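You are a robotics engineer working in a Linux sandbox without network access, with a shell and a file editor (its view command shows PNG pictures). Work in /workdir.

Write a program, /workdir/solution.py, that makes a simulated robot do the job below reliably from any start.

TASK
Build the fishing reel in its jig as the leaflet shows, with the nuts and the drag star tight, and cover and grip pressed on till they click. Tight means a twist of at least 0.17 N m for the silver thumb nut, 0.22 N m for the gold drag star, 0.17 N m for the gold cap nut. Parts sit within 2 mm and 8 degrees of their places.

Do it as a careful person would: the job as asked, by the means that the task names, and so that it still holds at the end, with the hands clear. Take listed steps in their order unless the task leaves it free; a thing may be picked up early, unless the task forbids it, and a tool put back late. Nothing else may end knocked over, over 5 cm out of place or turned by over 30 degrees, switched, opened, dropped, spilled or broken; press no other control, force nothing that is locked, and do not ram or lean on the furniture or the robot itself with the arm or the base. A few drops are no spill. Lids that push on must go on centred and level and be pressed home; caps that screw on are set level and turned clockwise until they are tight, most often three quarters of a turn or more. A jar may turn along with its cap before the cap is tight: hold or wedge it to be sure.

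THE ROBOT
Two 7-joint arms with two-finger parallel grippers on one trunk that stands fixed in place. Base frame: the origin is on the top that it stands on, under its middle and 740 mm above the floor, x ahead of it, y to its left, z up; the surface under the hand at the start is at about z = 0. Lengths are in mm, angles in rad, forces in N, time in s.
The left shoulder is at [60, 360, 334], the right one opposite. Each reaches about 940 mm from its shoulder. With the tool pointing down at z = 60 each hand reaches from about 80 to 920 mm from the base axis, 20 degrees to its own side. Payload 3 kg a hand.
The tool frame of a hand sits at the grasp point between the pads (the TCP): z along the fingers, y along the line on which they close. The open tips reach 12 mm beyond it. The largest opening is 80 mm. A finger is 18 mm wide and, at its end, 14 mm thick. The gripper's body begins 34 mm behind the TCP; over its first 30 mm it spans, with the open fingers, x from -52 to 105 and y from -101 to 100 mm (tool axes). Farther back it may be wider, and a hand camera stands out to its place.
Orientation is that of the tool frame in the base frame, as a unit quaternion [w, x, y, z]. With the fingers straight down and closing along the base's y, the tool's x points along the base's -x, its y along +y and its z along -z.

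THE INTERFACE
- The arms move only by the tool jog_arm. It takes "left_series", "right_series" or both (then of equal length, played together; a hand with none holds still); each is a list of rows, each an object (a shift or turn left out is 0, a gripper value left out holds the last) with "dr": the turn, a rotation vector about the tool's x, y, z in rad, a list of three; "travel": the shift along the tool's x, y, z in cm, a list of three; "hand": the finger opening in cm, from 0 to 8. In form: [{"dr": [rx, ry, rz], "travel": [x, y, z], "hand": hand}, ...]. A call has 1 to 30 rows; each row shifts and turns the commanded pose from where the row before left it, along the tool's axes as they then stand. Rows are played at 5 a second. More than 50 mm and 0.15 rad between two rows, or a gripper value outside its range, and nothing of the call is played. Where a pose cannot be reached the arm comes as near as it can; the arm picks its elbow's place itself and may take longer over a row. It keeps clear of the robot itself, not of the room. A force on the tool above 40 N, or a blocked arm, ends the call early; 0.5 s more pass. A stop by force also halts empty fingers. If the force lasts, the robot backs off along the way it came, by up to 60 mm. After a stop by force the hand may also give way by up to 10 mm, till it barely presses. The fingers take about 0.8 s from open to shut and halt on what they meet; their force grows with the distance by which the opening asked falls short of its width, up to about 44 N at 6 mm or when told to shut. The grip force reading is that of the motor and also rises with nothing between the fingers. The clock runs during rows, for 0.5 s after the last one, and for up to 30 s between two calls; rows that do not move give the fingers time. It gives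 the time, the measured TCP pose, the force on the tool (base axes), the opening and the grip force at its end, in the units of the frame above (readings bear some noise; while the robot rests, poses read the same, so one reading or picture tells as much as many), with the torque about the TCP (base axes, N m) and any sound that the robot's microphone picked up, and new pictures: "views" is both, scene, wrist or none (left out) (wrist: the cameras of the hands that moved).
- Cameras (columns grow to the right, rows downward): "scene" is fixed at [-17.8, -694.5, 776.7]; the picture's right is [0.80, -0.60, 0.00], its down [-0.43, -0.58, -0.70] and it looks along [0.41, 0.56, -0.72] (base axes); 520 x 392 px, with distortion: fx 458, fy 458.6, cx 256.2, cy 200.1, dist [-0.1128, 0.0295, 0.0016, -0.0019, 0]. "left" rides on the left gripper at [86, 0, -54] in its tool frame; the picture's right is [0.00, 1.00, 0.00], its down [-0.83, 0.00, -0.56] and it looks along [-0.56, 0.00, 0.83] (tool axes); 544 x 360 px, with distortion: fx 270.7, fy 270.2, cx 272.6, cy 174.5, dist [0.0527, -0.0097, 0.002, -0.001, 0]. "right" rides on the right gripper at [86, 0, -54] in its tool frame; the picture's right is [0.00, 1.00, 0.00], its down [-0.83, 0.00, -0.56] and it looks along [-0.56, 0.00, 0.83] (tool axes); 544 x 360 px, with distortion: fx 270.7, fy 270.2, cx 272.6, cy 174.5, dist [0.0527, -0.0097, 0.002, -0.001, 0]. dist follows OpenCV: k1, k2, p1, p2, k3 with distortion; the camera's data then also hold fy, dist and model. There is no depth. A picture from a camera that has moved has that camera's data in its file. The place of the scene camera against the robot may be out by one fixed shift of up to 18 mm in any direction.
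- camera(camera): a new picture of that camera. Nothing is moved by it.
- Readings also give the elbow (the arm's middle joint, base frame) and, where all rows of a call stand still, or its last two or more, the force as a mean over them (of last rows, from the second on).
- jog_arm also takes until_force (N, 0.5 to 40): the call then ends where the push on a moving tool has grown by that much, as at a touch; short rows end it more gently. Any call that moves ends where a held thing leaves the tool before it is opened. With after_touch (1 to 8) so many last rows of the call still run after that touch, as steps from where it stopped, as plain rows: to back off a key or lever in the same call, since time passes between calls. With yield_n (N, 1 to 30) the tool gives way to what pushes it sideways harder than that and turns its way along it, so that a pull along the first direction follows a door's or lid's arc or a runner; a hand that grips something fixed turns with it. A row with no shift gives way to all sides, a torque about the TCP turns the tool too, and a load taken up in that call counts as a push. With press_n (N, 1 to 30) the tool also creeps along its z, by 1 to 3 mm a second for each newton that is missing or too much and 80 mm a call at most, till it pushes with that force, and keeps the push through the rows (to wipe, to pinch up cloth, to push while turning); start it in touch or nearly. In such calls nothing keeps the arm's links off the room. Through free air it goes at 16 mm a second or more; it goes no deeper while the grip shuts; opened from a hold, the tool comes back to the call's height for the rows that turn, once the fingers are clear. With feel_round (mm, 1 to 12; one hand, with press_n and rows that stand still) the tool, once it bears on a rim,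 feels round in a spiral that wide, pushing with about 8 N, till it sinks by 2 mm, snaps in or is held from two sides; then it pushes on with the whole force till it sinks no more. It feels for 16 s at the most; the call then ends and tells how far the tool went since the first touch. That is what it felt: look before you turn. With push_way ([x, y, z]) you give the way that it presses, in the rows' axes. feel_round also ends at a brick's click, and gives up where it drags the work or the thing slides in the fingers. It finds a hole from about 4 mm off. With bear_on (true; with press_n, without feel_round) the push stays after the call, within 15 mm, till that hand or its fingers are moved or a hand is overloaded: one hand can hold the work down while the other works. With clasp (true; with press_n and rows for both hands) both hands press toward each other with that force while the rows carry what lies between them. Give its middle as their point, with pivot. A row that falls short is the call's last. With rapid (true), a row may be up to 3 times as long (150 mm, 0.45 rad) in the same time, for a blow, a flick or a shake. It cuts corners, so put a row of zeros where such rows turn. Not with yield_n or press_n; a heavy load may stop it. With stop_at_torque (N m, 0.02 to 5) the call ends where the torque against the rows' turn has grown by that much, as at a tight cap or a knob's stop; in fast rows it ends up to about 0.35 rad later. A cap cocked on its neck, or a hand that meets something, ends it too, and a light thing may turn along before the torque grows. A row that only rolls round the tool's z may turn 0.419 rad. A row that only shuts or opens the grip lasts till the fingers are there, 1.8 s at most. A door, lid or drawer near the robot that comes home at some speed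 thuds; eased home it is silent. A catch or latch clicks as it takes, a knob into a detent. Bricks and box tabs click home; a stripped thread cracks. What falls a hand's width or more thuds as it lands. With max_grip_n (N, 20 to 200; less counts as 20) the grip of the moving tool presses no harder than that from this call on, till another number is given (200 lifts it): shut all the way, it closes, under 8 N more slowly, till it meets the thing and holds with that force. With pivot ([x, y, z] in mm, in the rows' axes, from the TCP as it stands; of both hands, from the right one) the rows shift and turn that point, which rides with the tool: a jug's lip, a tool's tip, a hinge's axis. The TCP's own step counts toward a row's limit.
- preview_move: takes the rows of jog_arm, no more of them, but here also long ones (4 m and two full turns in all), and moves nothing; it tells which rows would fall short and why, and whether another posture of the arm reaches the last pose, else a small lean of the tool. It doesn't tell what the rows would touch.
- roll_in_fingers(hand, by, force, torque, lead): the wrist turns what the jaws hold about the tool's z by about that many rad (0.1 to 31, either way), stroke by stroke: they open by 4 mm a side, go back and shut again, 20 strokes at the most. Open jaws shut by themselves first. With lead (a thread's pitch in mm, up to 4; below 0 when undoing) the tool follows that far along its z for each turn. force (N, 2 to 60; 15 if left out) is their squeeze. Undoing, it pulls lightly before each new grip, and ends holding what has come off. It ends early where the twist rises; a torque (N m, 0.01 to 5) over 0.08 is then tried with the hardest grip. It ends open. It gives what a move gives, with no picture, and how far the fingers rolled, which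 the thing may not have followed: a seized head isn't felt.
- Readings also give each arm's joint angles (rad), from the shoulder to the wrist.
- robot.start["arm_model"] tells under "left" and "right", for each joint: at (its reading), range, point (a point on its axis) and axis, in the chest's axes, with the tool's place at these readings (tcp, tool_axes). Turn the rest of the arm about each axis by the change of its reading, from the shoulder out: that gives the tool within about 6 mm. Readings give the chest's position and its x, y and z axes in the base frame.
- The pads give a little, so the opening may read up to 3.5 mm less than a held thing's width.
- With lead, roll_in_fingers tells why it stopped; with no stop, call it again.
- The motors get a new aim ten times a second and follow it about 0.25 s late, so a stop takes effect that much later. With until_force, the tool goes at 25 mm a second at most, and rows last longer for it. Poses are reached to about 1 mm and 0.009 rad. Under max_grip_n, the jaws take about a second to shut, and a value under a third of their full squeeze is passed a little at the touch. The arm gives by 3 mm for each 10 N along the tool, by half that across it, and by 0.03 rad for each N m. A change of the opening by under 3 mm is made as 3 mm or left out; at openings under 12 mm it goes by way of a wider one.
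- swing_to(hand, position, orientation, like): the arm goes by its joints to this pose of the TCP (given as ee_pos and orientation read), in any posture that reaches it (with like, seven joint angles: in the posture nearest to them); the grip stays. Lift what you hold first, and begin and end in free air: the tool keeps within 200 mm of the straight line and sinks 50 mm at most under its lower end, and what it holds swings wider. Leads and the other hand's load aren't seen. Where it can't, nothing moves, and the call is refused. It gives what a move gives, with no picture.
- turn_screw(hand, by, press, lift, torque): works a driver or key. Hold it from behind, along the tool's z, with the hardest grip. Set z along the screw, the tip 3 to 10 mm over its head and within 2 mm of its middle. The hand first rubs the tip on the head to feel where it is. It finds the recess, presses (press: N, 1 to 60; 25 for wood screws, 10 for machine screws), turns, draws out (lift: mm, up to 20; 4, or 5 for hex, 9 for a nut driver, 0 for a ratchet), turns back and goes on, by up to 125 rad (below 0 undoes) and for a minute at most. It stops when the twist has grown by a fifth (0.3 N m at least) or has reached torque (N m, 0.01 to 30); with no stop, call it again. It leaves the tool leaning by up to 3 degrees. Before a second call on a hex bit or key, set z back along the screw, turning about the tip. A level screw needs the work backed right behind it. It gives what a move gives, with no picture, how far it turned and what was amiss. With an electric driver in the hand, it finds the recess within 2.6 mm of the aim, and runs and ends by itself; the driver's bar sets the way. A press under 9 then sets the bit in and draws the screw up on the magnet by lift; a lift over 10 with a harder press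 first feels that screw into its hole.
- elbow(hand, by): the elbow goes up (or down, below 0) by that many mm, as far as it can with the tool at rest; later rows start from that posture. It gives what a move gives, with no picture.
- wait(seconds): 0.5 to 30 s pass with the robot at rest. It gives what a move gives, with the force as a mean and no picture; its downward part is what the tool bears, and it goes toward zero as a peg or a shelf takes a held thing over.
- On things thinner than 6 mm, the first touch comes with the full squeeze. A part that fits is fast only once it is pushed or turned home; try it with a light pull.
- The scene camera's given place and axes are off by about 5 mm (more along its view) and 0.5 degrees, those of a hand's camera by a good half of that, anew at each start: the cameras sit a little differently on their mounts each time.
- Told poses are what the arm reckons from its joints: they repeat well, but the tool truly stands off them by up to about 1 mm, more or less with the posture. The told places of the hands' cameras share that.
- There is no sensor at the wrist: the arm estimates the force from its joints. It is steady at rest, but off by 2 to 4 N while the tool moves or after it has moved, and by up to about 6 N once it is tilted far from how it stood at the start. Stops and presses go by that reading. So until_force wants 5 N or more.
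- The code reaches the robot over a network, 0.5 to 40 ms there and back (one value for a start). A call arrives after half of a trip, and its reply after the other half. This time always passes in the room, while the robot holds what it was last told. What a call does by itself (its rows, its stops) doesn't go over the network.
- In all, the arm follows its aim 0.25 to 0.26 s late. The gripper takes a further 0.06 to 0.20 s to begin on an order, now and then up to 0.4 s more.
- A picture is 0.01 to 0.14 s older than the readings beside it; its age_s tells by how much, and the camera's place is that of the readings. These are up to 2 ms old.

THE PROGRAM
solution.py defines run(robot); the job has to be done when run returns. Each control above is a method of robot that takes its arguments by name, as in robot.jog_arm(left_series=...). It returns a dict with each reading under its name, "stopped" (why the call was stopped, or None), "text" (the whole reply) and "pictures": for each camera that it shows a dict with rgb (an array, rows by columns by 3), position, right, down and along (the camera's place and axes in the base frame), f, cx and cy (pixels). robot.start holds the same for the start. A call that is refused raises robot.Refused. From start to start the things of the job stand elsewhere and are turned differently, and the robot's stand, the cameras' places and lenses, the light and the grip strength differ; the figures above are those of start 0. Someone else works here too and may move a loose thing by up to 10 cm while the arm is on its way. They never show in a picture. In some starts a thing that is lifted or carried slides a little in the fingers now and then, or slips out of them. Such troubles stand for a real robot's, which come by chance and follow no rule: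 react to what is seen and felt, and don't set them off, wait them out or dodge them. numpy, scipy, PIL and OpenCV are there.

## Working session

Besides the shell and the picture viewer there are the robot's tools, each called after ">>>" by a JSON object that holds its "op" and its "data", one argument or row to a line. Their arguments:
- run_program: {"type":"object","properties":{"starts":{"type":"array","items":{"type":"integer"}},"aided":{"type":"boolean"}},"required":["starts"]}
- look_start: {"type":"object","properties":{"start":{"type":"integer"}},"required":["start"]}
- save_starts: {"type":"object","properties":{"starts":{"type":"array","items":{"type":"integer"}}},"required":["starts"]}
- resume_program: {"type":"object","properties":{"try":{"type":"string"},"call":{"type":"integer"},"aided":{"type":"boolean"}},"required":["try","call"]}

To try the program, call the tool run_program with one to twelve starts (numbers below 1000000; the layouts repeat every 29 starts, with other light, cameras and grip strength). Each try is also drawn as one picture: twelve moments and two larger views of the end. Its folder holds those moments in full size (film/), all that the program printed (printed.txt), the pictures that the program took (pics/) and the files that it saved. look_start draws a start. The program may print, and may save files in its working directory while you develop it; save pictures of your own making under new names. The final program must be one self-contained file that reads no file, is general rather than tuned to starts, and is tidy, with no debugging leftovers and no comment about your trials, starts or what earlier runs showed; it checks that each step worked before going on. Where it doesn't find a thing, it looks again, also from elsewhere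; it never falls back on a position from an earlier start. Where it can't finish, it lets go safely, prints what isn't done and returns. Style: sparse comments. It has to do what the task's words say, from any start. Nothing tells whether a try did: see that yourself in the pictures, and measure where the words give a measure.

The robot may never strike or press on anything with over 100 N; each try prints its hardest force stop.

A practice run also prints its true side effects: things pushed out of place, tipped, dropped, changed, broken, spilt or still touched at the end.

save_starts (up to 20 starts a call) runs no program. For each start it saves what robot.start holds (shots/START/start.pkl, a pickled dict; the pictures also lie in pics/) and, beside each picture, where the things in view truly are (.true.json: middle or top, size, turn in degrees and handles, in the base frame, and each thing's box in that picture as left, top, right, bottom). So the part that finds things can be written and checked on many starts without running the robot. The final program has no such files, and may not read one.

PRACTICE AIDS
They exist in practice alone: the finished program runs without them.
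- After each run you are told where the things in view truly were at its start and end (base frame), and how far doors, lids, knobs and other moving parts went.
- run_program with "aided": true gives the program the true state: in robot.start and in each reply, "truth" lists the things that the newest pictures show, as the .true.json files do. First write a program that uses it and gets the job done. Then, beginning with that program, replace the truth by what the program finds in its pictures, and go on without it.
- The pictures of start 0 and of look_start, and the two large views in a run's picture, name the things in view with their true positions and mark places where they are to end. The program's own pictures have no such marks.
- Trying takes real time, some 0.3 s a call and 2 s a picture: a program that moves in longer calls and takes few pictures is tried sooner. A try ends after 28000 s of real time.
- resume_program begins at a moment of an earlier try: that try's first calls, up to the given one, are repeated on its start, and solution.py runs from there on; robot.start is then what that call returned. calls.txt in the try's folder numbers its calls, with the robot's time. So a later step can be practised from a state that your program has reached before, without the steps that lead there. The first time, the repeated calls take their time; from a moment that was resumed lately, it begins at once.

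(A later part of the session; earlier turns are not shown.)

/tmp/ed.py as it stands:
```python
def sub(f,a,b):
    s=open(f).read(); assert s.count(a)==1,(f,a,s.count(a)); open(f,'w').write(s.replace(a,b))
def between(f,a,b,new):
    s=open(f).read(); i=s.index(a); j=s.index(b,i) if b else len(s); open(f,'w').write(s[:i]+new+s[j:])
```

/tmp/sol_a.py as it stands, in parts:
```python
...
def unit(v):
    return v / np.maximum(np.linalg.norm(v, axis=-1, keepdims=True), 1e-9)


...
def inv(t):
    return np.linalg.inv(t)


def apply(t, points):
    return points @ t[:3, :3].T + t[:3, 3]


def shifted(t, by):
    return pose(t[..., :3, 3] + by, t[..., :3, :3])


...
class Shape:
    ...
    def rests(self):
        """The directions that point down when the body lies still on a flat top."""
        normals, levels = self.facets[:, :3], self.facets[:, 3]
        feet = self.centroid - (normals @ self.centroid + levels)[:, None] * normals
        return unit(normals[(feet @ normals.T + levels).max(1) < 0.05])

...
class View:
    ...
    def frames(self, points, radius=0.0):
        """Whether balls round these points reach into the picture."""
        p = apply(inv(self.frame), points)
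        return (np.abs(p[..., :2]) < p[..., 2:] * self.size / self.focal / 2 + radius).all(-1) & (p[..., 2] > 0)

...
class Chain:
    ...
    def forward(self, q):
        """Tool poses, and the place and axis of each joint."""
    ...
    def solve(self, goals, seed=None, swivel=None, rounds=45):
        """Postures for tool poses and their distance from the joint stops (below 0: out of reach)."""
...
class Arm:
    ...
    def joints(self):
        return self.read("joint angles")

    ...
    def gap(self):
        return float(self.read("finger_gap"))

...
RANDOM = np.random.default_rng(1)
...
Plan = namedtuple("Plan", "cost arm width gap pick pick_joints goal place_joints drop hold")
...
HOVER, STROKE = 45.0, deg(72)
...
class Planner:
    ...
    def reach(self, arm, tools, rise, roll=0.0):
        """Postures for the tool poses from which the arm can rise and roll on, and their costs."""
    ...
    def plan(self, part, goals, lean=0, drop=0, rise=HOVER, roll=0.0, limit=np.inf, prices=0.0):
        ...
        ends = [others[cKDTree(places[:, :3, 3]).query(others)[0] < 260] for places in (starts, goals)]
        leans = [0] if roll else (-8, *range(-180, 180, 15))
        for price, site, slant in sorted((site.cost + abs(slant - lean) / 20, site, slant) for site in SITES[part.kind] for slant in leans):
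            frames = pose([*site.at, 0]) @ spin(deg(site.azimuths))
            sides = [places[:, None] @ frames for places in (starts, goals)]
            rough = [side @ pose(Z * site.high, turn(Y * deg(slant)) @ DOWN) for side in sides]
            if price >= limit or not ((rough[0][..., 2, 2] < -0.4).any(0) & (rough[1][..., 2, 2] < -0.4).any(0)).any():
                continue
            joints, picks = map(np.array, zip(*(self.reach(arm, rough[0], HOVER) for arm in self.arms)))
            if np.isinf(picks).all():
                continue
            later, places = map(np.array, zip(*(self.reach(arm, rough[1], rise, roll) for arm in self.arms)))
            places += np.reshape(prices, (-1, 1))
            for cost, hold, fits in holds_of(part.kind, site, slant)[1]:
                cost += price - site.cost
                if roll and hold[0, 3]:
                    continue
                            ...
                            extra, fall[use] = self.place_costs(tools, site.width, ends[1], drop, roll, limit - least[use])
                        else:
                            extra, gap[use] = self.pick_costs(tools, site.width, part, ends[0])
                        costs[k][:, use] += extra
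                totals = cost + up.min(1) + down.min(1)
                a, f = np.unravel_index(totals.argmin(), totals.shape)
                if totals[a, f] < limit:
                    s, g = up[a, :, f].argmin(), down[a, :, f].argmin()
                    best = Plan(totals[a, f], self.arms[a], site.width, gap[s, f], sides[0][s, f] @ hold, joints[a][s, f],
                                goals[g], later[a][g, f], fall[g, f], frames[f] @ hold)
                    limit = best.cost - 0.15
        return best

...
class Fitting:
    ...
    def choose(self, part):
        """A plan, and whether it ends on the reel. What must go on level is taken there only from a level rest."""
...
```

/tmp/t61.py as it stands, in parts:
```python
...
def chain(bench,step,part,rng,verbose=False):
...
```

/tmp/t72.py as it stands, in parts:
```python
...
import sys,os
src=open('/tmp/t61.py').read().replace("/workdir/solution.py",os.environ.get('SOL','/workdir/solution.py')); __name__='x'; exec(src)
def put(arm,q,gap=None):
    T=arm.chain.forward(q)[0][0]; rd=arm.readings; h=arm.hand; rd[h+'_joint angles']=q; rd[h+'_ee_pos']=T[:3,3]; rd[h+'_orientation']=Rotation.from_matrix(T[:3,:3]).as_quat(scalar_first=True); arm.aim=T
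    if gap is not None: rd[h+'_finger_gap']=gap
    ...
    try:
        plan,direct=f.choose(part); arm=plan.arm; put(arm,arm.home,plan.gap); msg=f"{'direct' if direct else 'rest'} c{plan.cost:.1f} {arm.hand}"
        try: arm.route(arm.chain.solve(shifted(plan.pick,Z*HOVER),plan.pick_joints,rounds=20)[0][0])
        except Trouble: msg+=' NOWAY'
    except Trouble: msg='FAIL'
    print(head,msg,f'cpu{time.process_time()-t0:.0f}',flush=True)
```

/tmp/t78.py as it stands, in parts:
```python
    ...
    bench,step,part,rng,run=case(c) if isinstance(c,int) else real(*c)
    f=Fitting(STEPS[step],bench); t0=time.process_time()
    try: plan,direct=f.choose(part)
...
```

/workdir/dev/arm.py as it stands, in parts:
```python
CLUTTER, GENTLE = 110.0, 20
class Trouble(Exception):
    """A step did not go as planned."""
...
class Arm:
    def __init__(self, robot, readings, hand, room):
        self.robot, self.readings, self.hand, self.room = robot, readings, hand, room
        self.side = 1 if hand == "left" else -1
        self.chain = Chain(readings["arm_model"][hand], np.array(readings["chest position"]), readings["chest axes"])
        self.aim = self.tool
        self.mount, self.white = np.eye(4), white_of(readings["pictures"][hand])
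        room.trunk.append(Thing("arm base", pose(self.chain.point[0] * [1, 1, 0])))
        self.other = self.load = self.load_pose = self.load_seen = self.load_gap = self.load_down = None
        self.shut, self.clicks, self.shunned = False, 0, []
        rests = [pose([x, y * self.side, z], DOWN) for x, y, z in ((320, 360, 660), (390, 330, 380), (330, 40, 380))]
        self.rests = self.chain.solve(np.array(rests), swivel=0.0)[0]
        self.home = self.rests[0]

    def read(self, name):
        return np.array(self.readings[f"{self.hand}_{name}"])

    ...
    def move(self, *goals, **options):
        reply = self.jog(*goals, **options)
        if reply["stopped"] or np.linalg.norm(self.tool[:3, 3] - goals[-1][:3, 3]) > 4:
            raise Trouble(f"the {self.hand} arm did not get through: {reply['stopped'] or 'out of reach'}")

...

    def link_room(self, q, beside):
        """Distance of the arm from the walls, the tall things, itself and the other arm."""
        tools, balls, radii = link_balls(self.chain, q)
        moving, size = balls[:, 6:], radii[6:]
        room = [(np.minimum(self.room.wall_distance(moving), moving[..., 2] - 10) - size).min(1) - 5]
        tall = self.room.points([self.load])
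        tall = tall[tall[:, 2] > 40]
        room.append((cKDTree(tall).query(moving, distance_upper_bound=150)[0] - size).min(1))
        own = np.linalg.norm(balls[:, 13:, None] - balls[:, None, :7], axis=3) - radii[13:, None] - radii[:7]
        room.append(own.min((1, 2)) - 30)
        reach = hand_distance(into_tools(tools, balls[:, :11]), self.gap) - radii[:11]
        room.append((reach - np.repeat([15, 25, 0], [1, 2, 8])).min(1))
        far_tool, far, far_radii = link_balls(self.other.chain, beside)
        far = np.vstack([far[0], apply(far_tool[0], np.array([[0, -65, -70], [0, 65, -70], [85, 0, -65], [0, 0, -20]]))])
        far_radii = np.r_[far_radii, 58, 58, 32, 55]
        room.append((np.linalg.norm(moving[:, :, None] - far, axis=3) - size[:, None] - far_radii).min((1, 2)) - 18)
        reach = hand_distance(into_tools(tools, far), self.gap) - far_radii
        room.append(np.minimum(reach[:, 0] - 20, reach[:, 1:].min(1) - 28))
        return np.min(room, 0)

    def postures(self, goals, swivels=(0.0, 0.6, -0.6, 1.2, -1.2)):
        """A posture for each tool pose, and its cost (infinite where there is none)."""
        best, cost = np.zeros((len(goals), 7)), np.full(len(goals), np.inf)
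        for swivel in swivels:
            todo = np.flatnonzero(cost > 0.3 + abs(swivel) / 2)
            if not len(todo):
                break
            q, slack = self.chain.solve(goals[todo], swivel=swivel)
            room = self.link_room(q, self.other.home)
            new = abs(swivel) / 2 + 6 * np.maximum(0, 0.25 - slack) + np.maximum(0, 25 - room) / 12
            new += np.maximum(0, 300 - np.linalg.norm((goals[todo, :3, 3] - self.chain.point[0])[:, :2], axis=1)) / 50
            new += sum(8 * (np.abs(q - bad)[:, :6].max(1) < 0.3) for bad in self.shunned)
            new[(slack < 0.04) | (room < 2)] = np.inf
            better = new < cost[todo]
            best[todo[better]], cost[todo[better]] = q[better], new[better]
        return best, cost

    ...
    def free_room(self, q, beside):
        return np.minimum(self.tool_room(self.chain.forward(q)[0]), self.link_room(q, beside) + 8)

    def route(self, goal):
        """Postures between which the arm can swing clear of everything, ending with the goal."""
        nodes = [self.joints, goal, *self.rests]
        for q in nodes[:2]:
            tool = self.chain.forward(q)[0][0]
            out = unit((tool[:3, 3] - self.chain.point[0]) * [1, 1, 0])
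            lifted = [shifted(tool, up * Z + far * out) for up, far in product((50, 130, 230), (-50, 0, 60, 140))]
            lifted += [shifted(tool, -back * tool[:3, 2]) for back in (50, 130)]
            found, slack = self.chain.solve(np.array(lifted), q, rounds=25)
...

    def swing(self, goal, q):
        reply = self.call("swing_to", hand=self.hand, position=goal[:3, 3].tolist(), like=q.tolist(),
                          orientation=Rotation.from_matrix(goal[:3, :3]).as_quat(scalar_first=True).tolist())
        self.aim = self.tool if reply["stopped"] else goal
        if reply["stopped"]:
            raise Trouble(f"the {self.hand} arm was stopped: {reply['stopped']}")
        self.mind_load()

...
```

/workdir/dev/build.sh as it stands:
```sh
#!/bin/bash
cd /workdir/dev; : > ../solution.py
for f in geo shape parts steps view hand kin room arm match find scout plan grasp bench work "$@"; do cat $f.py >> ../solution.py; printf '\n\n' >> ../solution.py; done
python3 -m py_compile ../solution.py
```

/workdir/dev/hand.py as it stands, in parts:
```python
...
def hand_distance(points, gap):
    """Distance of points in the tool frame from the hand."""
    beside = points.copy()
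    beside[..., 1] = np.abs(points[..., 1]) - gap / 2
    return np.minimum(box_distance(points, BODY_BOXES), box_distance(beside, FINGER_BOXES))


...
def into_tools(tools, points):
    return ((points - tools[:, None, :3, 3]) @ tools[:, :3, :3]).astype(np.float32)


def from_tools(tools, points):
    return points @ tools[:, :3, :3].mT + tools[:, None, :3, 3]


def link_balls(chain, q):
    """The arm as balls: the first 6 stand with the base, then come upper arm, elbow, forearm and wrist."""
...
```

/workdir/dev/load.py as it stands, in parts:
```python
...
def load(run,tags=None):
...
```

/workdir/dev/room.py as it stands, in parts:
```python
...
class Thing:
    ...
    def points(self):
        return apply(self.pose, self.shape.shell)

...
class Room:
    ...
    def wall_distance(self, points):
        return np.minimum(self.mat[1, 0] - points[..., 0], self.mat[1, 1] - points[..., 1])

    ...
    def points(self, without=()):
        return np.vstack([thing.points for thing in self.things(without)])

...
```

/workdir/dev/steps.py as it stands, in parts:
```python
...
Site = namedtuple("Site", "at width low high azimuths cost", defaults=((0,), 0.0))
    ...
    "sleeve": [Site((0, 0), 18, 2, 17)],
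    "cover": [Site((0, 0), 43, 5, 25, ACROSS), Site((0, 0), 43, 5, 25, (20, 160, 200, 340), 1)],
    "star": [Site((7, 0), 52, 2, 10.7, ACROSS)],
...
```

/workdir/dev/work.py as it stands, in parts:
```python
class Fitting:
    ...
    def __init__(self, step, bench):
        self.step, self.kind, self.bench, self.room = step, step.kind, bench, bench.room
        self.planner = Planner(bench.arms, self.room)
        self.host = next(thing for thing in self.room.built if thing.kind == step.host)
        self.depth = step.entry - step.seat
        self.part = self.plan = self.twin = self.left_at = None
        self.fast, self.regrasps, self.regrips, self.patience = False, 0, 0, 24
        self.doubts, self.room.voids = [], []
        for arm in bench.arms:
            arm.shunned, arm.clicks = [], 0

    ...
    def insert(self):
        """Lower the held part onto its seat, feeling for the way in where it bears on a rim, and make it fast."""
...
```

```bash
cd /workdir/dev; cat > /tmp/e4.py <<'E'
exec(open('/tmp/ed.py').read())
sub('steps.py','''Site((0, 0), 43, 5, 25, (20, 160, 200, 340), 1)],''','''Site((0, 0), 43, 5, 25, (20, 160, 200, 340), 1),
              Site((7.5, 0), 57, 5, 25, (70, 90, 110, 250, 270, 290), 4)],''')
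between('arm.py','    def link_room(','    def postures(','''    def link_room(self, q, beside):
        """Distance of the arm from the walls and tall things, and from where the robot would stop it for its own sake."""
        tools, balls, radii = link_balls(self.chain, q)
        moving, size, tall = balls[:, 6:], radii[6:], self.room.points([self.load])
        room = np.minimum(self.room.wall_distance(moving), moving[..., 2] - 10) - 5
        room = np.minimum(room, cKDTree(tall[tall[:, 2] > 40]).query(moving, distance_upper_bound=150)[0]) - size
        far_tool, far, far_radii = link_balls(self.other.chain, beside)
        far = np.vstack([far[0], apply(far_tool[0], np.array([[0, -65, -70], [0, 65, -70], [85, 0, -65], [0, 0, -20]]))])
        far_radii = np.r_[far_radii, 58, 58, 32, 55]
        own = [(np.linalg.norm(balls[:, 13:, None] - balls[:, None, :7], axis=3) - radii[13:, None] - radii[:7]).min(2) - 30,
               (np.linalg.norm(moving[:, :, None] - far, axis=3) - size[:, None] - far_radii).min(2) - 15,
               hand_distance(into_tools(tools, balls[:, :11]), self.gap) - radii[:11] - np.repeat([22, 0], [3, 8]),
               hand_distance(into_tools(tools, far), self.gap) - far_radii - 26]
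        return np.minimum(room.min(1), np.hstack(own).min(1) + self.daring)

''')
between('arm.py','    def route(','    def swing(','''    def waypoints(self, q, count):
        """Postures above and behind this one, and so many random ones round it."""
        tool = self.chain.forward(q)[0][0]
        out = unit((tool[:3, 3] - self.chain.point[0]) * [1, 1, 0])
        shifts = [up * Z + far * out for up, far in product((50, 130, 230), (-50, 0, 60, 140))]
        shifts += [-50 * tool[:3, 2], -130 * tool[:3, 2], *RANDOM.normal(40 * Z, 50, (count, 3))]
        found, slack = self.chain.solve(shifted(tool, np.array(shifts)), q, rounds=25)
        bent = q + (self.rests[1] - q) * RANDOM.random((count, 1)) * 0.6 + RANDOM.normal(0, 0.3, (count, 7))
        return np.vstack([found[slack > 0.03], bent[self.chain.slack(bent).min(1) > 0.1]])

    def route(self, goal):
        """Postures between which the arm can swing clear of everything, ending with the goal."""
        for count, margin in ((0, 15), (30, 15), (60, 10)):
            nodes = np.vstack([self.joints, goal, self.rests, self.waypoints(self.joints, count), self.waypoints(goal, count)])
            room = self.free_room(nodes, self.other.joints)
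            keep = (room > margin - 3) | (np.arange(len(nodes)) < 2)
            path = self.connect(nodes[keep], room[keep] - 3, margin)
            if path:
                return nodes[keep][path[1:]]
        raise Trouble(f"the {self.hand} arm has no free way")

    def connect(self, nodes, room, margin):
        """The shortest free chain of nodes from the first to the second; only close to a node may it be as tight as there."""
        tools = self.chain.forward(nodes)[0]
        lowest = from_tools(tools @ self.load_pose, self.load.shape.corners)[..., 2].min(1) if self.load else np.inf
        depth = np.clip(CLUTTER - np.minimum(tools[:, 2, 3] - 15, lowest), 0, 30)
        across = np.linalg.norm(tools[:, None, :2, 3] - tools[:, :2, 3], axis=2)
        length, checked = np.linalg.norm(nodes[:, None] - nodes, axis=2) + 0.6 + across * (depth[:, None] + depth) / 2500, set()
        for _ in range(250):
            total, before = dijkstra(length, indices=0, return_predecessors=True)
            if np.isinf(total[1]):
                break
            path = [1]
            while path[0]:
                path.insert(0, before[path[0]])
            for a, b in set(zip(path, path[1:])) - checked:
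                n = int(4 + np.linalg.norm(tools[a, :3, 3] - tools[b, :3, 3]) / 12 + np.abs(nodes[a] - nodes[b]).max() * 10)
                need = np.minimum(((np.arange(n)[:, None] * [1, -1] + [0, n - 1]) * 1.5 + room[[a, b]]).min(1), margin)
                if (self.free_room(np.linspace(nodes[a], nodes[b], n), self.other.joints) < need).any():
                    length[a, b] = length[b, a] = 0
                else:
                    checked.add((a, b))
            if checked.issuperset(zip(path, path[1:])):
                return path
        return None

    def travel(self, q, tool=None):
        """Swing to the posture; one that cannot be got to is shunned from then on."""
        self.shunned.append(q)
        if not any(self.follow(self.route(q), tool) for _ in range(4)):
            raise Trouble(f"the {self.hand} arm does not keep to its way")
        self.shunned.pop()

    def follow(self, nodes, tool):
        """Go through the postures in short swings; False if the robot bends the arm otherwise on the way."""
        stops = [self.joints]
        for node in nodes:
            stops += list(np.linspace(stops[-1], node, int(np.abs(node - stops[-1])[:6].max() / 0.9) + 2)[1:])
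        for last, stop in zip(stops, stops[1:]):
            if np.abs(np.subtract(*link_balls(self.chain, [self.joints, last])[1])).max() > 40:
                return False
            way = self.chain.forward(np.linspace(self.joints, stop, 6)[1:])[0]
            if tool is not None and stop is stops[-1]:
                way[-1] = tool
            try:
                self.swing(way[-1], stop)
            except Refusal:
                self.move(*way)
        return True

''')
sub('arm.py','self.shut, self.clicks, self.shunned = False, 0, []','self.shut, self.clicks, self.shunned, self.daring = False, 0, [], 0')
sub('work.py','arm.shunned, arm.clicks = [], 0','arm.shunned, arm.clicks, arm.daring = [], 0, 0')
E
python3 /tmp/e4.py; ./build.sh devlib devrun; sed -i 's/f=Fitting(STEPS\[step\],bench); t0=time.process_time()/f=Fitting(STEPS[step],bench); t0=time.process_time(); [setattr(a,"daring",int(os.environ.get("DARE",0))) for a in bench.arms]/' /tmp/t78.py; (DARE=10 CASES="[131,('028_start43',9,'gear'),('028_start38',2,'foot'),('028_start45',2,'foot')]" python3 /tmp/t78.py > /tmp/o2 &) ; CASES="[6,27,44,99,28,('028_start43',14,'cover'),163]" python3 /tmp/t78.py; cat /tmp/o2
```

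```text
6 spool [578.94 339.63  45.75] True 0.2 left [-1.01  0.4   0.93  2.45 -0.65  0.28 -3.15] tool [20.] link [11.32] leaflet [500.53  53.65] wall [696.4  593.54] 2 2.2
27 head plate [553.5  401.72  37.5 ] True 0.0 left [-0.06  0.36 -0.03  2.27  0.4   0.67  0.8 ] tool [8.66] link [51.73] leaflet [493.29 115.85] wall [699.65 700.46] 2 0.9
44 gear [550.33 274.15   5.  ] True 3.1 left [-0.02  0.54 -0.02  2.1   0.83  1.08  0.5 ] tool [4.01] link [24.69] leaflet [497.41  32.71] wall [695.89 646.96] 3 1.2
99 crank [ 553.09 -163.82   14.75] True 3.2 right [ 0.39  0.46  0.    2.25 -0.    0.43 -0.74] tool [5.05] link [27.49] leaflet [493.29 115.85] wall [699.65 700.46] NOWAY 9.5
28 head plate [ 89.54 581.71  37.5 ] True 4.2 left [-0.09 -0.48 -2.26  2.84 -2.46 -0.21 -2.58] tool [9.66] link [7.94] leaflet [498.24 103.02] wall [699.27 700.62] NOWAY 7.8
('028_start43', 14, 'cover') cover [427.47 135.91  12.52] True 6.1 left [ 0.45  0.36 -0.03  2.36  0.57  0.85  0.44] tool [18.88] link [40.99] leaflet [493.29 115.85] wall [699.65 700.46] 2 0.1
163 star [184.23   3.14   5.85] FAIL 48.143730987
131 head plate [ 93.96 555.73  37.5 ] FAIL 5.584012139
('028_start43', 9, 'gear') gear [  53.76 -234.83    5.06] True 8.3 left [ 0.63  0.84  0.89  2.12 -1.92  0.55  1.62] tool [20.] link [6.34] leaflet [493.29 115.85] wall [699.65 700.46] 2 0.1
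('028_start38', 2, 'foot') foot [190.43 565.43  13.06] False 7.9 left [ 0.81  0.52 -1.39  2.89 -2.5  -0.01  0.68] tool [20.] link [2.08] leaflet [497.41  32.71] wall [695.89 646.96] 3 0.8
('028_start45', 2, 'foot') foot [109.84 549.21  12.93] False 11.1 left [-0.87  0.07  0.1   2.93 -0.89  0.93 -0.62] tool [20.] link [30.23] leaflet [498.24 103.02] wall [699.27 700.62] 2 0.1
```

```bash
cd /workdir/dev; cat > /tmp/e5.py <<'E'
exec(open('/tmp/ed.py').read())
sub('plan.py','''                    best = Plan(totals[a, f], self.arms[a], site.width, gap[s, f], sides[0][s, f] @ hold, joints[a][s, f],
                                goals[g], later[a][g, f], fall[g, f], frames[f] @ hold)
                    limit = best.cost - 0.15
''','''                    q, check = self.reach(self.arms[a], sides[0][s, f] @ hold, HOVER)
                    if check < picks[a, s, f] + 2:
                        best = Plan(totals[a, f], self.arms[a], site.width, gap[s, f], sides[0][s, f] @ hold, q,
                                    goals[g], later[a][g, f], fall[g, f], frames[f] @ hold)
                        limit = best.cost - 0.15
                    else:
                        picks[a, s, f] += 1
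''')
sub('plan.py','joints, picks = map(np.array, zip(*(self.reach(arm, rough[0], HOVER) for arm in self.arms)))','picks = np.array([self.reach(arm, rough[0], HOVER)[1] for arm in self.arms])')
sub('/tmp/t61.py','''        part.pose=P; return''','''        if xy is None:
            L=apply(inv(room.leaflet.pose),c); left=part.kind in('bush','spool','foot','head plate','nut','pillar')
            if not(-80<c[1]<570 if left else -480<c[1]<200) or L[0]>-25-part.shape.radius*0.6 and abs(L[2])<250+part.shape.radius: continue
        part.pose=P; return''')
between('/tmp/t72.py','    try:\n        plan,direct','    print(head','''    msg=''
    for dare in (0,7,14,14):
        for a in bench.arms: a.daring=dare
        try:
            plan,direct=f.choose(part); arm=plan.arm; put(arm,arm.home,plan.gap); msg+=f" {'direct' if direct else 'rest'} c{plan.cost:.1f} {arm.hand}"
            q=arm.chain.solve(shifted(plan.pick,Z*HOVER),plan.pick_joints,rounds=20)[0][0]
            try: arm.route(q); msg+=' OK'; break
            except Trouble: msg+=' NOWAY'; arm.shunned.append(q)
        except Trouble:
            msg+=' FAIL'
            if dare==14: break
''')
E
python3 /tmp/e5.py; ./build.sh devlib devrun; cp ../solution.py /tmp/sol_a.py; (SOL=/tmp/sol_a.py RANGE='range(1000,1408)' OMP_NUM_THREADS=1 nohup nice python3 /tmp/t72.py > /tmp/t72.out 2>&1 &); cd ..; sed -n '/== STEP 0/,/== STEP 1/p' runs/028_start34/log.txt | cut -c1-190; sed -n '/== STEP 8/,/== STEP 9/p' runs/028_start34/log.txt | cut -c1-190; cat dev/show.py | head -8 | cut -c1-200
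```

```text
[91] == STEP 0 bush t 170.20 real 332.54 cpu 70.59 MB 445
[100]   review pillar (282.26 259.91 42.15) (325.34 349.98 21.72)
[100] TROUBLE the pillar was moved
[108]   review pillar (282.36 204.44 42.10) (318.00 265.41 42.01)
[108] TROUBLE the pillar was moved
[114] plan bush (195.14 230.55 8.00) 0.00 <-0.1 0.5 -0.0 y30.0 t0> True 4.06 right drop 0.00 hold (-3.00 0.00 20.70) lean -8.00 cpu 7.60
[119]   there? 0.83 0.75 1.00 False 0
[119]   pick shift (-0.14 0.33 -0.09) tilt 0.00 <0.0 0.1 0.1 y30.0 t0> q (0.79 2.00) (0.38 0.34 0.31 0.28)
[120] TROUBLE the right arm did not get through: stopped in row 2 (right hand): the force on the tool changed by as much as was asked; the commanded pose now lies on the row's line, as far a
[126] plan bush (195.07 230.85 8.05) 0.00 <-0.1 0.1 -0.1 y30.0 t0> True 4.36 right drop 0.00 hold (-3.00 0.00 20.70) lean -8.00 cpu 8.04
[132]   there? 0.73 0.77 1.00 False 0
[132]   pick shift (-0.23 -0.22 0.10) tilt 0.00 <0.2 0.4 -0.2 y30.0 t0> q (0.77 2.00) (0.36 0.33 0.26 0.31)
[133] TROUBLE the right arm did not get through: stopped in row 2 (right hand): the force on the tool changed by as much as was asked; the commanded pose now lies on the row's line, as far a
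[140] plan bush (194.90 230.91 8.02) 0.00 <0.1 0.1 -0.0 y30.0 t0> True 4.36 right drop 0.00 hold (-3.00 0.00 20.70) lean -8.00 cpu 7.89
[150]   there? 0.80 0.76 1.00 False 0
[150]   pick shift (-0.40 0.36 0.04) tilt 0.00 <0.5 -0.3 -0.1 y30.0 t0> q (0.78 1.00) (0.33 0.33 0.39)
[153]   gap 21.10 22 16.80 (0.03 -0.08 0.15) (0.50 -0.40 1.90)
[154]    held (-0.33 0.04 -0.16) px 0.93 (0.75 0.72 0.20 0.18) true <0.6 0.0 -0.0 y30.0 t0>
[164]    held (-0.22 -0.21 -0.09) px 0.79 (0.76 0.18 0.18 0.18) true <0.5 -0.7 0.5 y65.0 t0>
[164]   host tail plate (0.40 -0.43 0.99) (0.04 0.02 0.16) (0.24 0.19 0.22 0.11 0.12) yaw 0.29 -
[166]    held (-0.43 -0.08 0.14) px 0.49 (0.76 0.19 0.18 0.25) true <0.4 -0.5 0.0 y65.0 t0>
[167]    lower 2.16 (1.60 -0.40 1.80) True 
[168]   inserted (0.33 0.47 4.56) drop 0.00 inside 5.00
[176]   host tail plate (0.07 0.14 -0.51) (-0.05 0.01 -0.09) (0.33 0.20 0.22 0.13 0.13) yaw 0.19 -
[176]   check (0.15 3.98 5.98 7.68) (0.75 0.51 0.43 0.34) 0 (0.27 0.26 0.15) true <0.4 0.1 -0.2 y64.0 t0>
[177] == STEP 1 spool t 318.10 real 535.76 cpu 103.35 MB 445
[940] == STEP 8 pinion t 1441.10 real 2902.68 cpu 210.04 MB 445
[946] plan pinion (432.80 -277.37 16.07) 0.00 <0.2 0.4 -0.1 y94.0 t0> True 1.84 right drop 3.00 hold (0.00 0.00 17.00) lean 30.00 cpu 3.41
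[958]   there? 0.45 0.12 1.00 False 0
[958] TROUBLE the pinion seems to have been moved
[964]   gone pinion (432.80 -277.37 16.07) <0.2 0.4 -0.1 y94.0 t0>
[971]   found pinion (433.05 -277.03 16.00) 0.00 109.72 <-0.0 0.0 0.0 y94.0 t0>
[977]   gone pinion (433.05 -277.03 16.00) <-0.0 0.0 0.0 y94.0 t0>
[987]   survey for pinion (pinion)
[1041]   survey for pinion (pinion)
[1089]   survey for pinion (pinion)
[1137]   survey for pinion (pinion)
[1191]   found pinion (433.19 -277.73 16.04) 0.00 120.52 <-0.2 0.7 -0.0 y94.0 t0>
[1198] plan pinion (432.89 -277.30 16.04) 0.00 <0.1 0.3 -0.0 y94.0 t0> True 1.88 right drop 3.00 hold (0.00 0.00 17.00) lean 30.00 cpu 3.34
[1208]   there? 0.41 0.25 1.00 False 1
[1208]   pick shift (-0.16 0.69 0.05) tilt 0.00 <0.3 -0.4 -0.1 y94.0 t0> q (0.37 2.00) (0.31 0.29 0.26 0.23)
[1211]   gap 13.00 13.60 21.00 (0.08 -0.27 -0.07) (0.30 1.10 -0.50)
[1212]    held (-0.30 -0.09 -0.18) px 0.95 (0.20 0.10 -0.01 0.04) true <0.3 0.4 0.3 y94.0 t0>
[1220]    held (-0.15 0.21 -0.15) px 0.81 (0.25 0.13 0.14 0.08) true <0.0 0.5 -0.6 y-78.0 t0>
[1220]   host frame (-0.38 -0.20 0.19) (0.01 0.11 0.83) (0.33 0.16 0.32 0.10 0.12) yaw -3.13 <0.1 0.4 -0.0 y-94.0 t0>
[1222]    held (-0.96 0.16 1.50) px 1.95 (0.27 0.30 0.29 0.24) true <0.5 0.3 0.0 y-77.0 t0>
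[1223]    lower 0.20 (-1.30 0.70 -1.00) False 
[1223]   inserted (0.55 0.04 3.20) drop 3.00 inside 12.80
[1230]   host frame (-0.21 0.62 -0.34) (-0.04 -0.00 -0.31) (0.32 0.21 0.23 0.13 0.13) yaw -3.44 <0.3 -0.2 0.3 y-94.0 t0>
[1230]   check (0.03 4.28 5.86 7.37) (0.43 0.21 0.17 0.13) 0 (-0.04 0.12 0.03) true <0.3 -0.3 0.3 y-77.0 t0>
[1231] == STEP 9 gear t 1818.90 real 3272.52 cpu 246.64 MB 475
# usage: show.py run n1 n2 ... [crop]  -> /tmp/m.png ; without numbers lists the shots
exec(open('/workdir/dev/load.py').read())
np.set_printoptions(suppress=True,legacy='1.25',precision=1,linewidth=200)
def shots(run): return {s['n']:s for f in sorted(glob.glob(f'/workdir/runs/{run}/shots_*.pkl')) for s in pickle.load(open(f,'rb'))}
def view_of(s):
    v=View(s,s['hand'],s['tool'],s['gap'],s['mount'],s['white']); v.s=s; v.bare=np.unpackbits(s['bare']).reshape(360,544); v.free=v.bare.copy(); return v
if __name__=='__main__' and sys.argv[0].endswith('show.py'):
    S=shots(sys.argv[1]); a=sys.argv[2:]; crop='crop' in a; raw='raw' in a; ns=[int(x) for x in a if x.isdigit()]
```

```bash
cd /workdir/dev; sed -n '25,53p;83,200p' find.py; sed -n 1,36p match.py
```

```text
def quality(thing, views):
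    """How well the pictures bear the thing out, and in how many of them it shows."""
    evidence, most, shown = tally(thing.shape, thing.pose[None], views)[:, 0]
    return evidence / max(most, 1), shown


def convincing(part, views):
    faint = part.kind == "black washer" or part.kind == "pillar" and abs(part.pose[2, 2]) > 0.8
    fit, shown = quality(part, views)
    return fit > (0.15 if faint else 0.4) and shown > 0.4


def vanished(part, views):
    """Whether the pictures fail to bear the part out and show the bare bench in its place."""
    cells = [(view, view.cells(view.project(apply(part.pose, part.shape.skin)))) for view in views]
    other = np.hstack([view.evidence[at][view.free[at] > 0, 2 * OTHER + 1] for view, at in cells] + [0])
    return quality(part, views)[0] < 0.1 and other.mean() < (60 if part.shape.radius > 15 else 0)


def sharpness(shape, place, views):
    """How closely the model's edges lie on those of the pictures."""
    terms = [edge_terms(shape, place, view, 1.5) for view in views]
    return sum(t[2].sum() for t in terms) / max(sum(t[4].sum() for t in terms), 1)


def likeness(kind, place, views):
    return sharpness(shape_of(kind), place, views) + 0.5 * quality(Thing(kind, place), views)[0]


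def guesses(shape, usual, views, room, count):
    """Random resting places that put a point of the body on a pixel of its material."""
    downs = shape.rests[RANDOM.integers(len(shape.rests), size=count)]
    downs[:count // 2] = usual
    stood = unit(np.cross(downs, -Z) + 1e-6 * X) * np.arccos(-downs[:, 2:])
    leans = RANDOM.normal(size=(count, 3)) * [0.25, 0.25, 0] * RANDOM.integers(2, size=(count, 1))
    rots = turn(leans) @ turn(RANDOM.uniform(0, 7, (count, 1)) * Z) @ turn(stood)
    picks = RANDOM.integers(len(shape.skin), size=(count, 24))
    picks = picks[np.arange(count), np.minimum(shape.skin_normal[picks] @ rots[:, 2, :, None], 0.6).argmax(1)[:, 0]]
    spots, lowest = (rots @ shape.skin[picks, :, None])[..., 0], (rots[:, 2] @ shape.corners.T).min(1)
    places = []
    for material in np.unique(shape.skin_material):
        found = [np.argwhere((view.evidence[..., 2 * material] > 20) & (view.free > 0)) for view in views]
        owner, pixels = np.repeat(np.arange(len(views)), [len(f) for f in found]), np.vstack(found)[:, ::-1]
        ours = np.flatnonzero(shape.skin_material[picks] == material)
        drawn = RANDOM.integers(max(len(pixels), 1), size=len(ours))
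        for k in np.unique(owner[drawn] if len(pixels) else []):
            which, eye, rays = ours[owner[drawn] == k], views[k].eye, views[k].rays(pixels[drawn[owner[drawn] == k]])
            height = points = spots[which, 2] - lowest[which]
            for _ in range(2):
                points = eye + rays * ((height - eye[2]) / np.minimum(rays[:, 2], -0.1))[:, None]
                height = spots[which, 2] - lowest[which] + room.floor(points) + RANDOM.exponential(2, len(which))
            places.append(pose(points - spots[which], rots[which])[room.on_bench(points)])
    return np.vstack(places + [np.zeros((0, 4, 4))])


def merit(kind, places, views, room):
    """The pictures' evidence for each place, less a share where the body would float, sink or lean."""
    shape = shape_of(kind)
    corners = from_tools(places, shape.corners[::max(1, len(shape.corners) // 30)])
    gap = (corners[..., 2] - room.floor(corners, -3)).min(1)
    lean = np.arccos(np.clip((-places[:, 2, :3] @ np.vstack([shape.rests, -Z]).T).max(1), -1, 1))
    doubt = 0.03 * np.maximum(-gap - 1, 0) + 0.01 * np.maximum(gap - 1, 0) + lean * shape.high[2] / 250
    doubt += 0.02 * np.minimum(tilt_of(places), 1.5) + ~room.on_bench(corners).all(1)
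    evidence, most, shown = tally(shape, places, views)
    return (evidence - doubt * most) / (shown + 0.7)


def settle(part, views, room, slack=0.4):
    """Fit a loose part's edges; one that has nothing to lean on, or all but rests on a face, is set square."""
    shape = part.shape
    part.pose = refine(shape, part.pose, views, (2, 2, 2, 0.15, 0.15, 0.15), slack=slack)
    down = max(np.vstack([shape.rests, -Z]), key=lambda d: -part.pose[2, :3] @ d)
    square = Thing(part.kind, pose(part.middle, align(part.pose[:3, :3] @ down, -Z)) @ pose(-part.middle) @ part.pose)
    floor = room.plain_floor(square, part)
    lean = np.arccos(np.clip(-part.pose[2, :3] @ down, -1, 1))
    if np.abs(down).max() > 0.999 and lean < (0.05 if floor is None else 0.3):
        if floor is not None:
            square.pose[2, 3] += floor - apply(square.pose, shape.corners)[:, 2].min()
        part.pose = refine(shape, square.pose, views, (1, 1, 1 if floor is None else 0.2, 0, 0, 0.1), (3, 2, 1.5, 1.5), slack)
    if part.kind == "head plate":
        part.pose = turned_to_holes(part.pose, views, (0, 0), np.arange(-180, 180))
    part.score = merit(part.kind, part.pose[None], views, room)[0] * (0.3 + sharpness(shape, part.pose, views))
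    return part


def seated(kind, views, room, near):
    """Parts that stand on their pegs on the boards: there is no doubt what they are."""
    found = []
    for seat in room.seats(kind):
        part = Thing(kind, pose(seat))
        if near is None or np.linalg.norm(part.middle - near) < 30:
            part.pose = climb(lambda p: total(part.shape, p, views), part.pose[None], np.zeros(3), 1.5 * FLAT, 5)[0]
            if quality(part, views)[0] > 0.1:
                found.append(settle(part, views, room))
                part.score += 1000
    return found


def candidates(kind, views, room, number, near):
    shape, found = shape_of(kind), seated(kind, views, room, near)
    places = guesses(shape, usual_down(kind), views, room, 4000)
    middles = from_tools(places, shape.middle[None])[:, 0]
    scores = merit(kind, places, views, room)
    if near is not None:
        scores[np.linalg.norm(middles - near, axis=1) > 15 + shape.radius / 2] = -np.inf
    for void in room.voids if near is None else ():
        scores[np.linalg.norm(middles - void, axis=1) < 20] = -np.inf
    for _ in range(number):
        if not (scores > 0).any():
            break
        close = np.linalg.norm(middles - middles[scores.argmax()], axis=1) < max(16, 0.7 * shape.radius)
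        own = [view for view in views if view.frames(middles[scores.argmax()], shape.radius)]
        spread, fits = np.repeat([2 + shape.radius / 12, 0.25], 3), []
        for group in (close & (tilt_of(places) < 0.8), close & (tilt_of(places) >= 0.8)):
            if group.any():
                fits.append(climb(lambda p: merit(kind, p, own, room), places[group], shape.middle, spread, 12))
        found += [settle(Thing(kind, place), own, room) for place, score in fits if score > 0.7 * max(f[1] for f in fits)]
        scores[close] = -np.inf
    return [part for part in found if not any(part.meets(t) for t in (room.leaflet, *room.trunk, *room.parts))
            and convincing(part, views)]


def find_parts(kinds, views, room, near=None):
    """The likeliest place for each of these parts, among what the pictures show and nothing known explains."""
    for view in views:
        view.screen(room.things())
        outside = np.ones_like(view.free)
        view.cover(outside, lattice(*(room.mat + [[0, 10], [-12, -12]]).T, [0]).reshape(-1, 3), 0)
        view.free[outside > 0] = 0
    found = [thing for kind in set(kinds) for thing in candidates(kind, views, room, 2 if kind in LARGE else 6, near)]
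    found, sites = sorted(found, key=lambda t: -t.score), []
    table = np.zeros((len(kinds), len(found) + len(kinds)))
    picks = {}
    for thing in found:
        site = next((i for i, other in enumerate(sites) if thing.meets(other)), len(sites))
        sites += [thing] * (site == len(sites))
        for row in np.flatnonzero(np.array(kinds) == thing.kind):
            if thing.score > table[row, site]:
                table[row, site], picks[row, site] = thing.score, thing
    return [picks[pair] for pair in zip(*linear_sum_assignment(-table)) if pair in picks]
RANDOM = np.random.default_rng(1)


def match(shape, places, view):
    """For each place: the evidence that the picture gives, the most it could give, and how much is in free view."""
    local, n = (inv(view.frame) @ places).astype(np.float32), shape.detail
    rot, shift = local[:, :3, :3], local[:, None, :3, 3]
    eyes = -(shift @ rot)[:, 0] - shape.middle
    outlooks, which = np.unique((eyes @ OUTLOOKS.T).argmax(1), return_inverse=True)
    rows = np.array([shape.sketch(o) for o in outlooks])[which]
    points = rows[..., :3] @ rot.mT + shift
    tip, way = points[:, n:], rows[:, n:, 3:6] @ rot.mT
    way = way[..., :2] * tip[..., 2:] - tip[..., :2] * way[..., 2:]
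    slant = np.round(np.arctan2(way[..., 0], -way[..., 1]) * (8 / np.pi)).astype(int) % 8
    aside = (rows[:, :n, 3:6] @ places[:, 2, :3, None].astype(np.float32))[..., 0] < 0.55
    layer = np.hstack([2 * rows[:, :n, 6].astype(int) + aside, 12 + slant])
    row, column = view.cells(view.pixels(points))
    weight = rows[..., 7] * view.free[row, column]
    best = np.where(layer == 2 * SILVER + 1, 0.3, 1)
    return (weight * view.evidence[row, column, layer]).sum(1) / 100, (weight * best).sum(1), weight.sum(1) / rows[..., 7].sum(1)


def tally(shape, places, views):
    total, middles = np.zeros((3, len(places))), from_tools(places, shape.middle[None])[:, 0]
    for view in views:
        near, batch = np.flatnonzero(view.frames(middles, shape.radius)), 50000 // shape.detail
        for i in range(0, len(near), batch):
            total[:, near[i:i + batch]] += match(shape, places[near[i:i + batch]], view)
    return total


def gain(shape, places, views):
    evidence, _, shown = tally(shape, places, views)
    return evidence / (shown + 0.7)
```

```bash
cd /workdir/dev; wc -l *.py; cat build.sh; awk '/FAIL|NOWAY/' /tmp/t72.out | head -30; wc -l /tmp/t72.out; pgrep -af t72; df -h /workdir | tail -1
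```

```text
   235 arm.py
   134 bench.py
    65 devlib.py
    15 devrun.py
    11 exp.py
    23 fake.py
   193 find.py
    77 geo.py
   190 grasp.py
    65 hand.py
    61 kin.py
    38 load.py
    96 match.py
    12 mos.py
    69 parts.py
   172 plan.py
   113 room.py
    99 scout.py
   166 shape.py
    28 show.py
    62 steps.py
    21 t_find.py
   141 view.py
   282 work.py
  2368 total
#!/bin/bash
cd /workdir/dev; : > ../solution.py
for f in geo shape parts steps view hand kin room arm match find scout plan grasp bench work "$@"; do cat $f.py >> ../solution.py; printf '\n\n' >> ../solution.py; done
python3 -m py_compile ../solution.py
6 /tmp/t72.out
/dev/vda        252G  3.9G   78G   5% /
```

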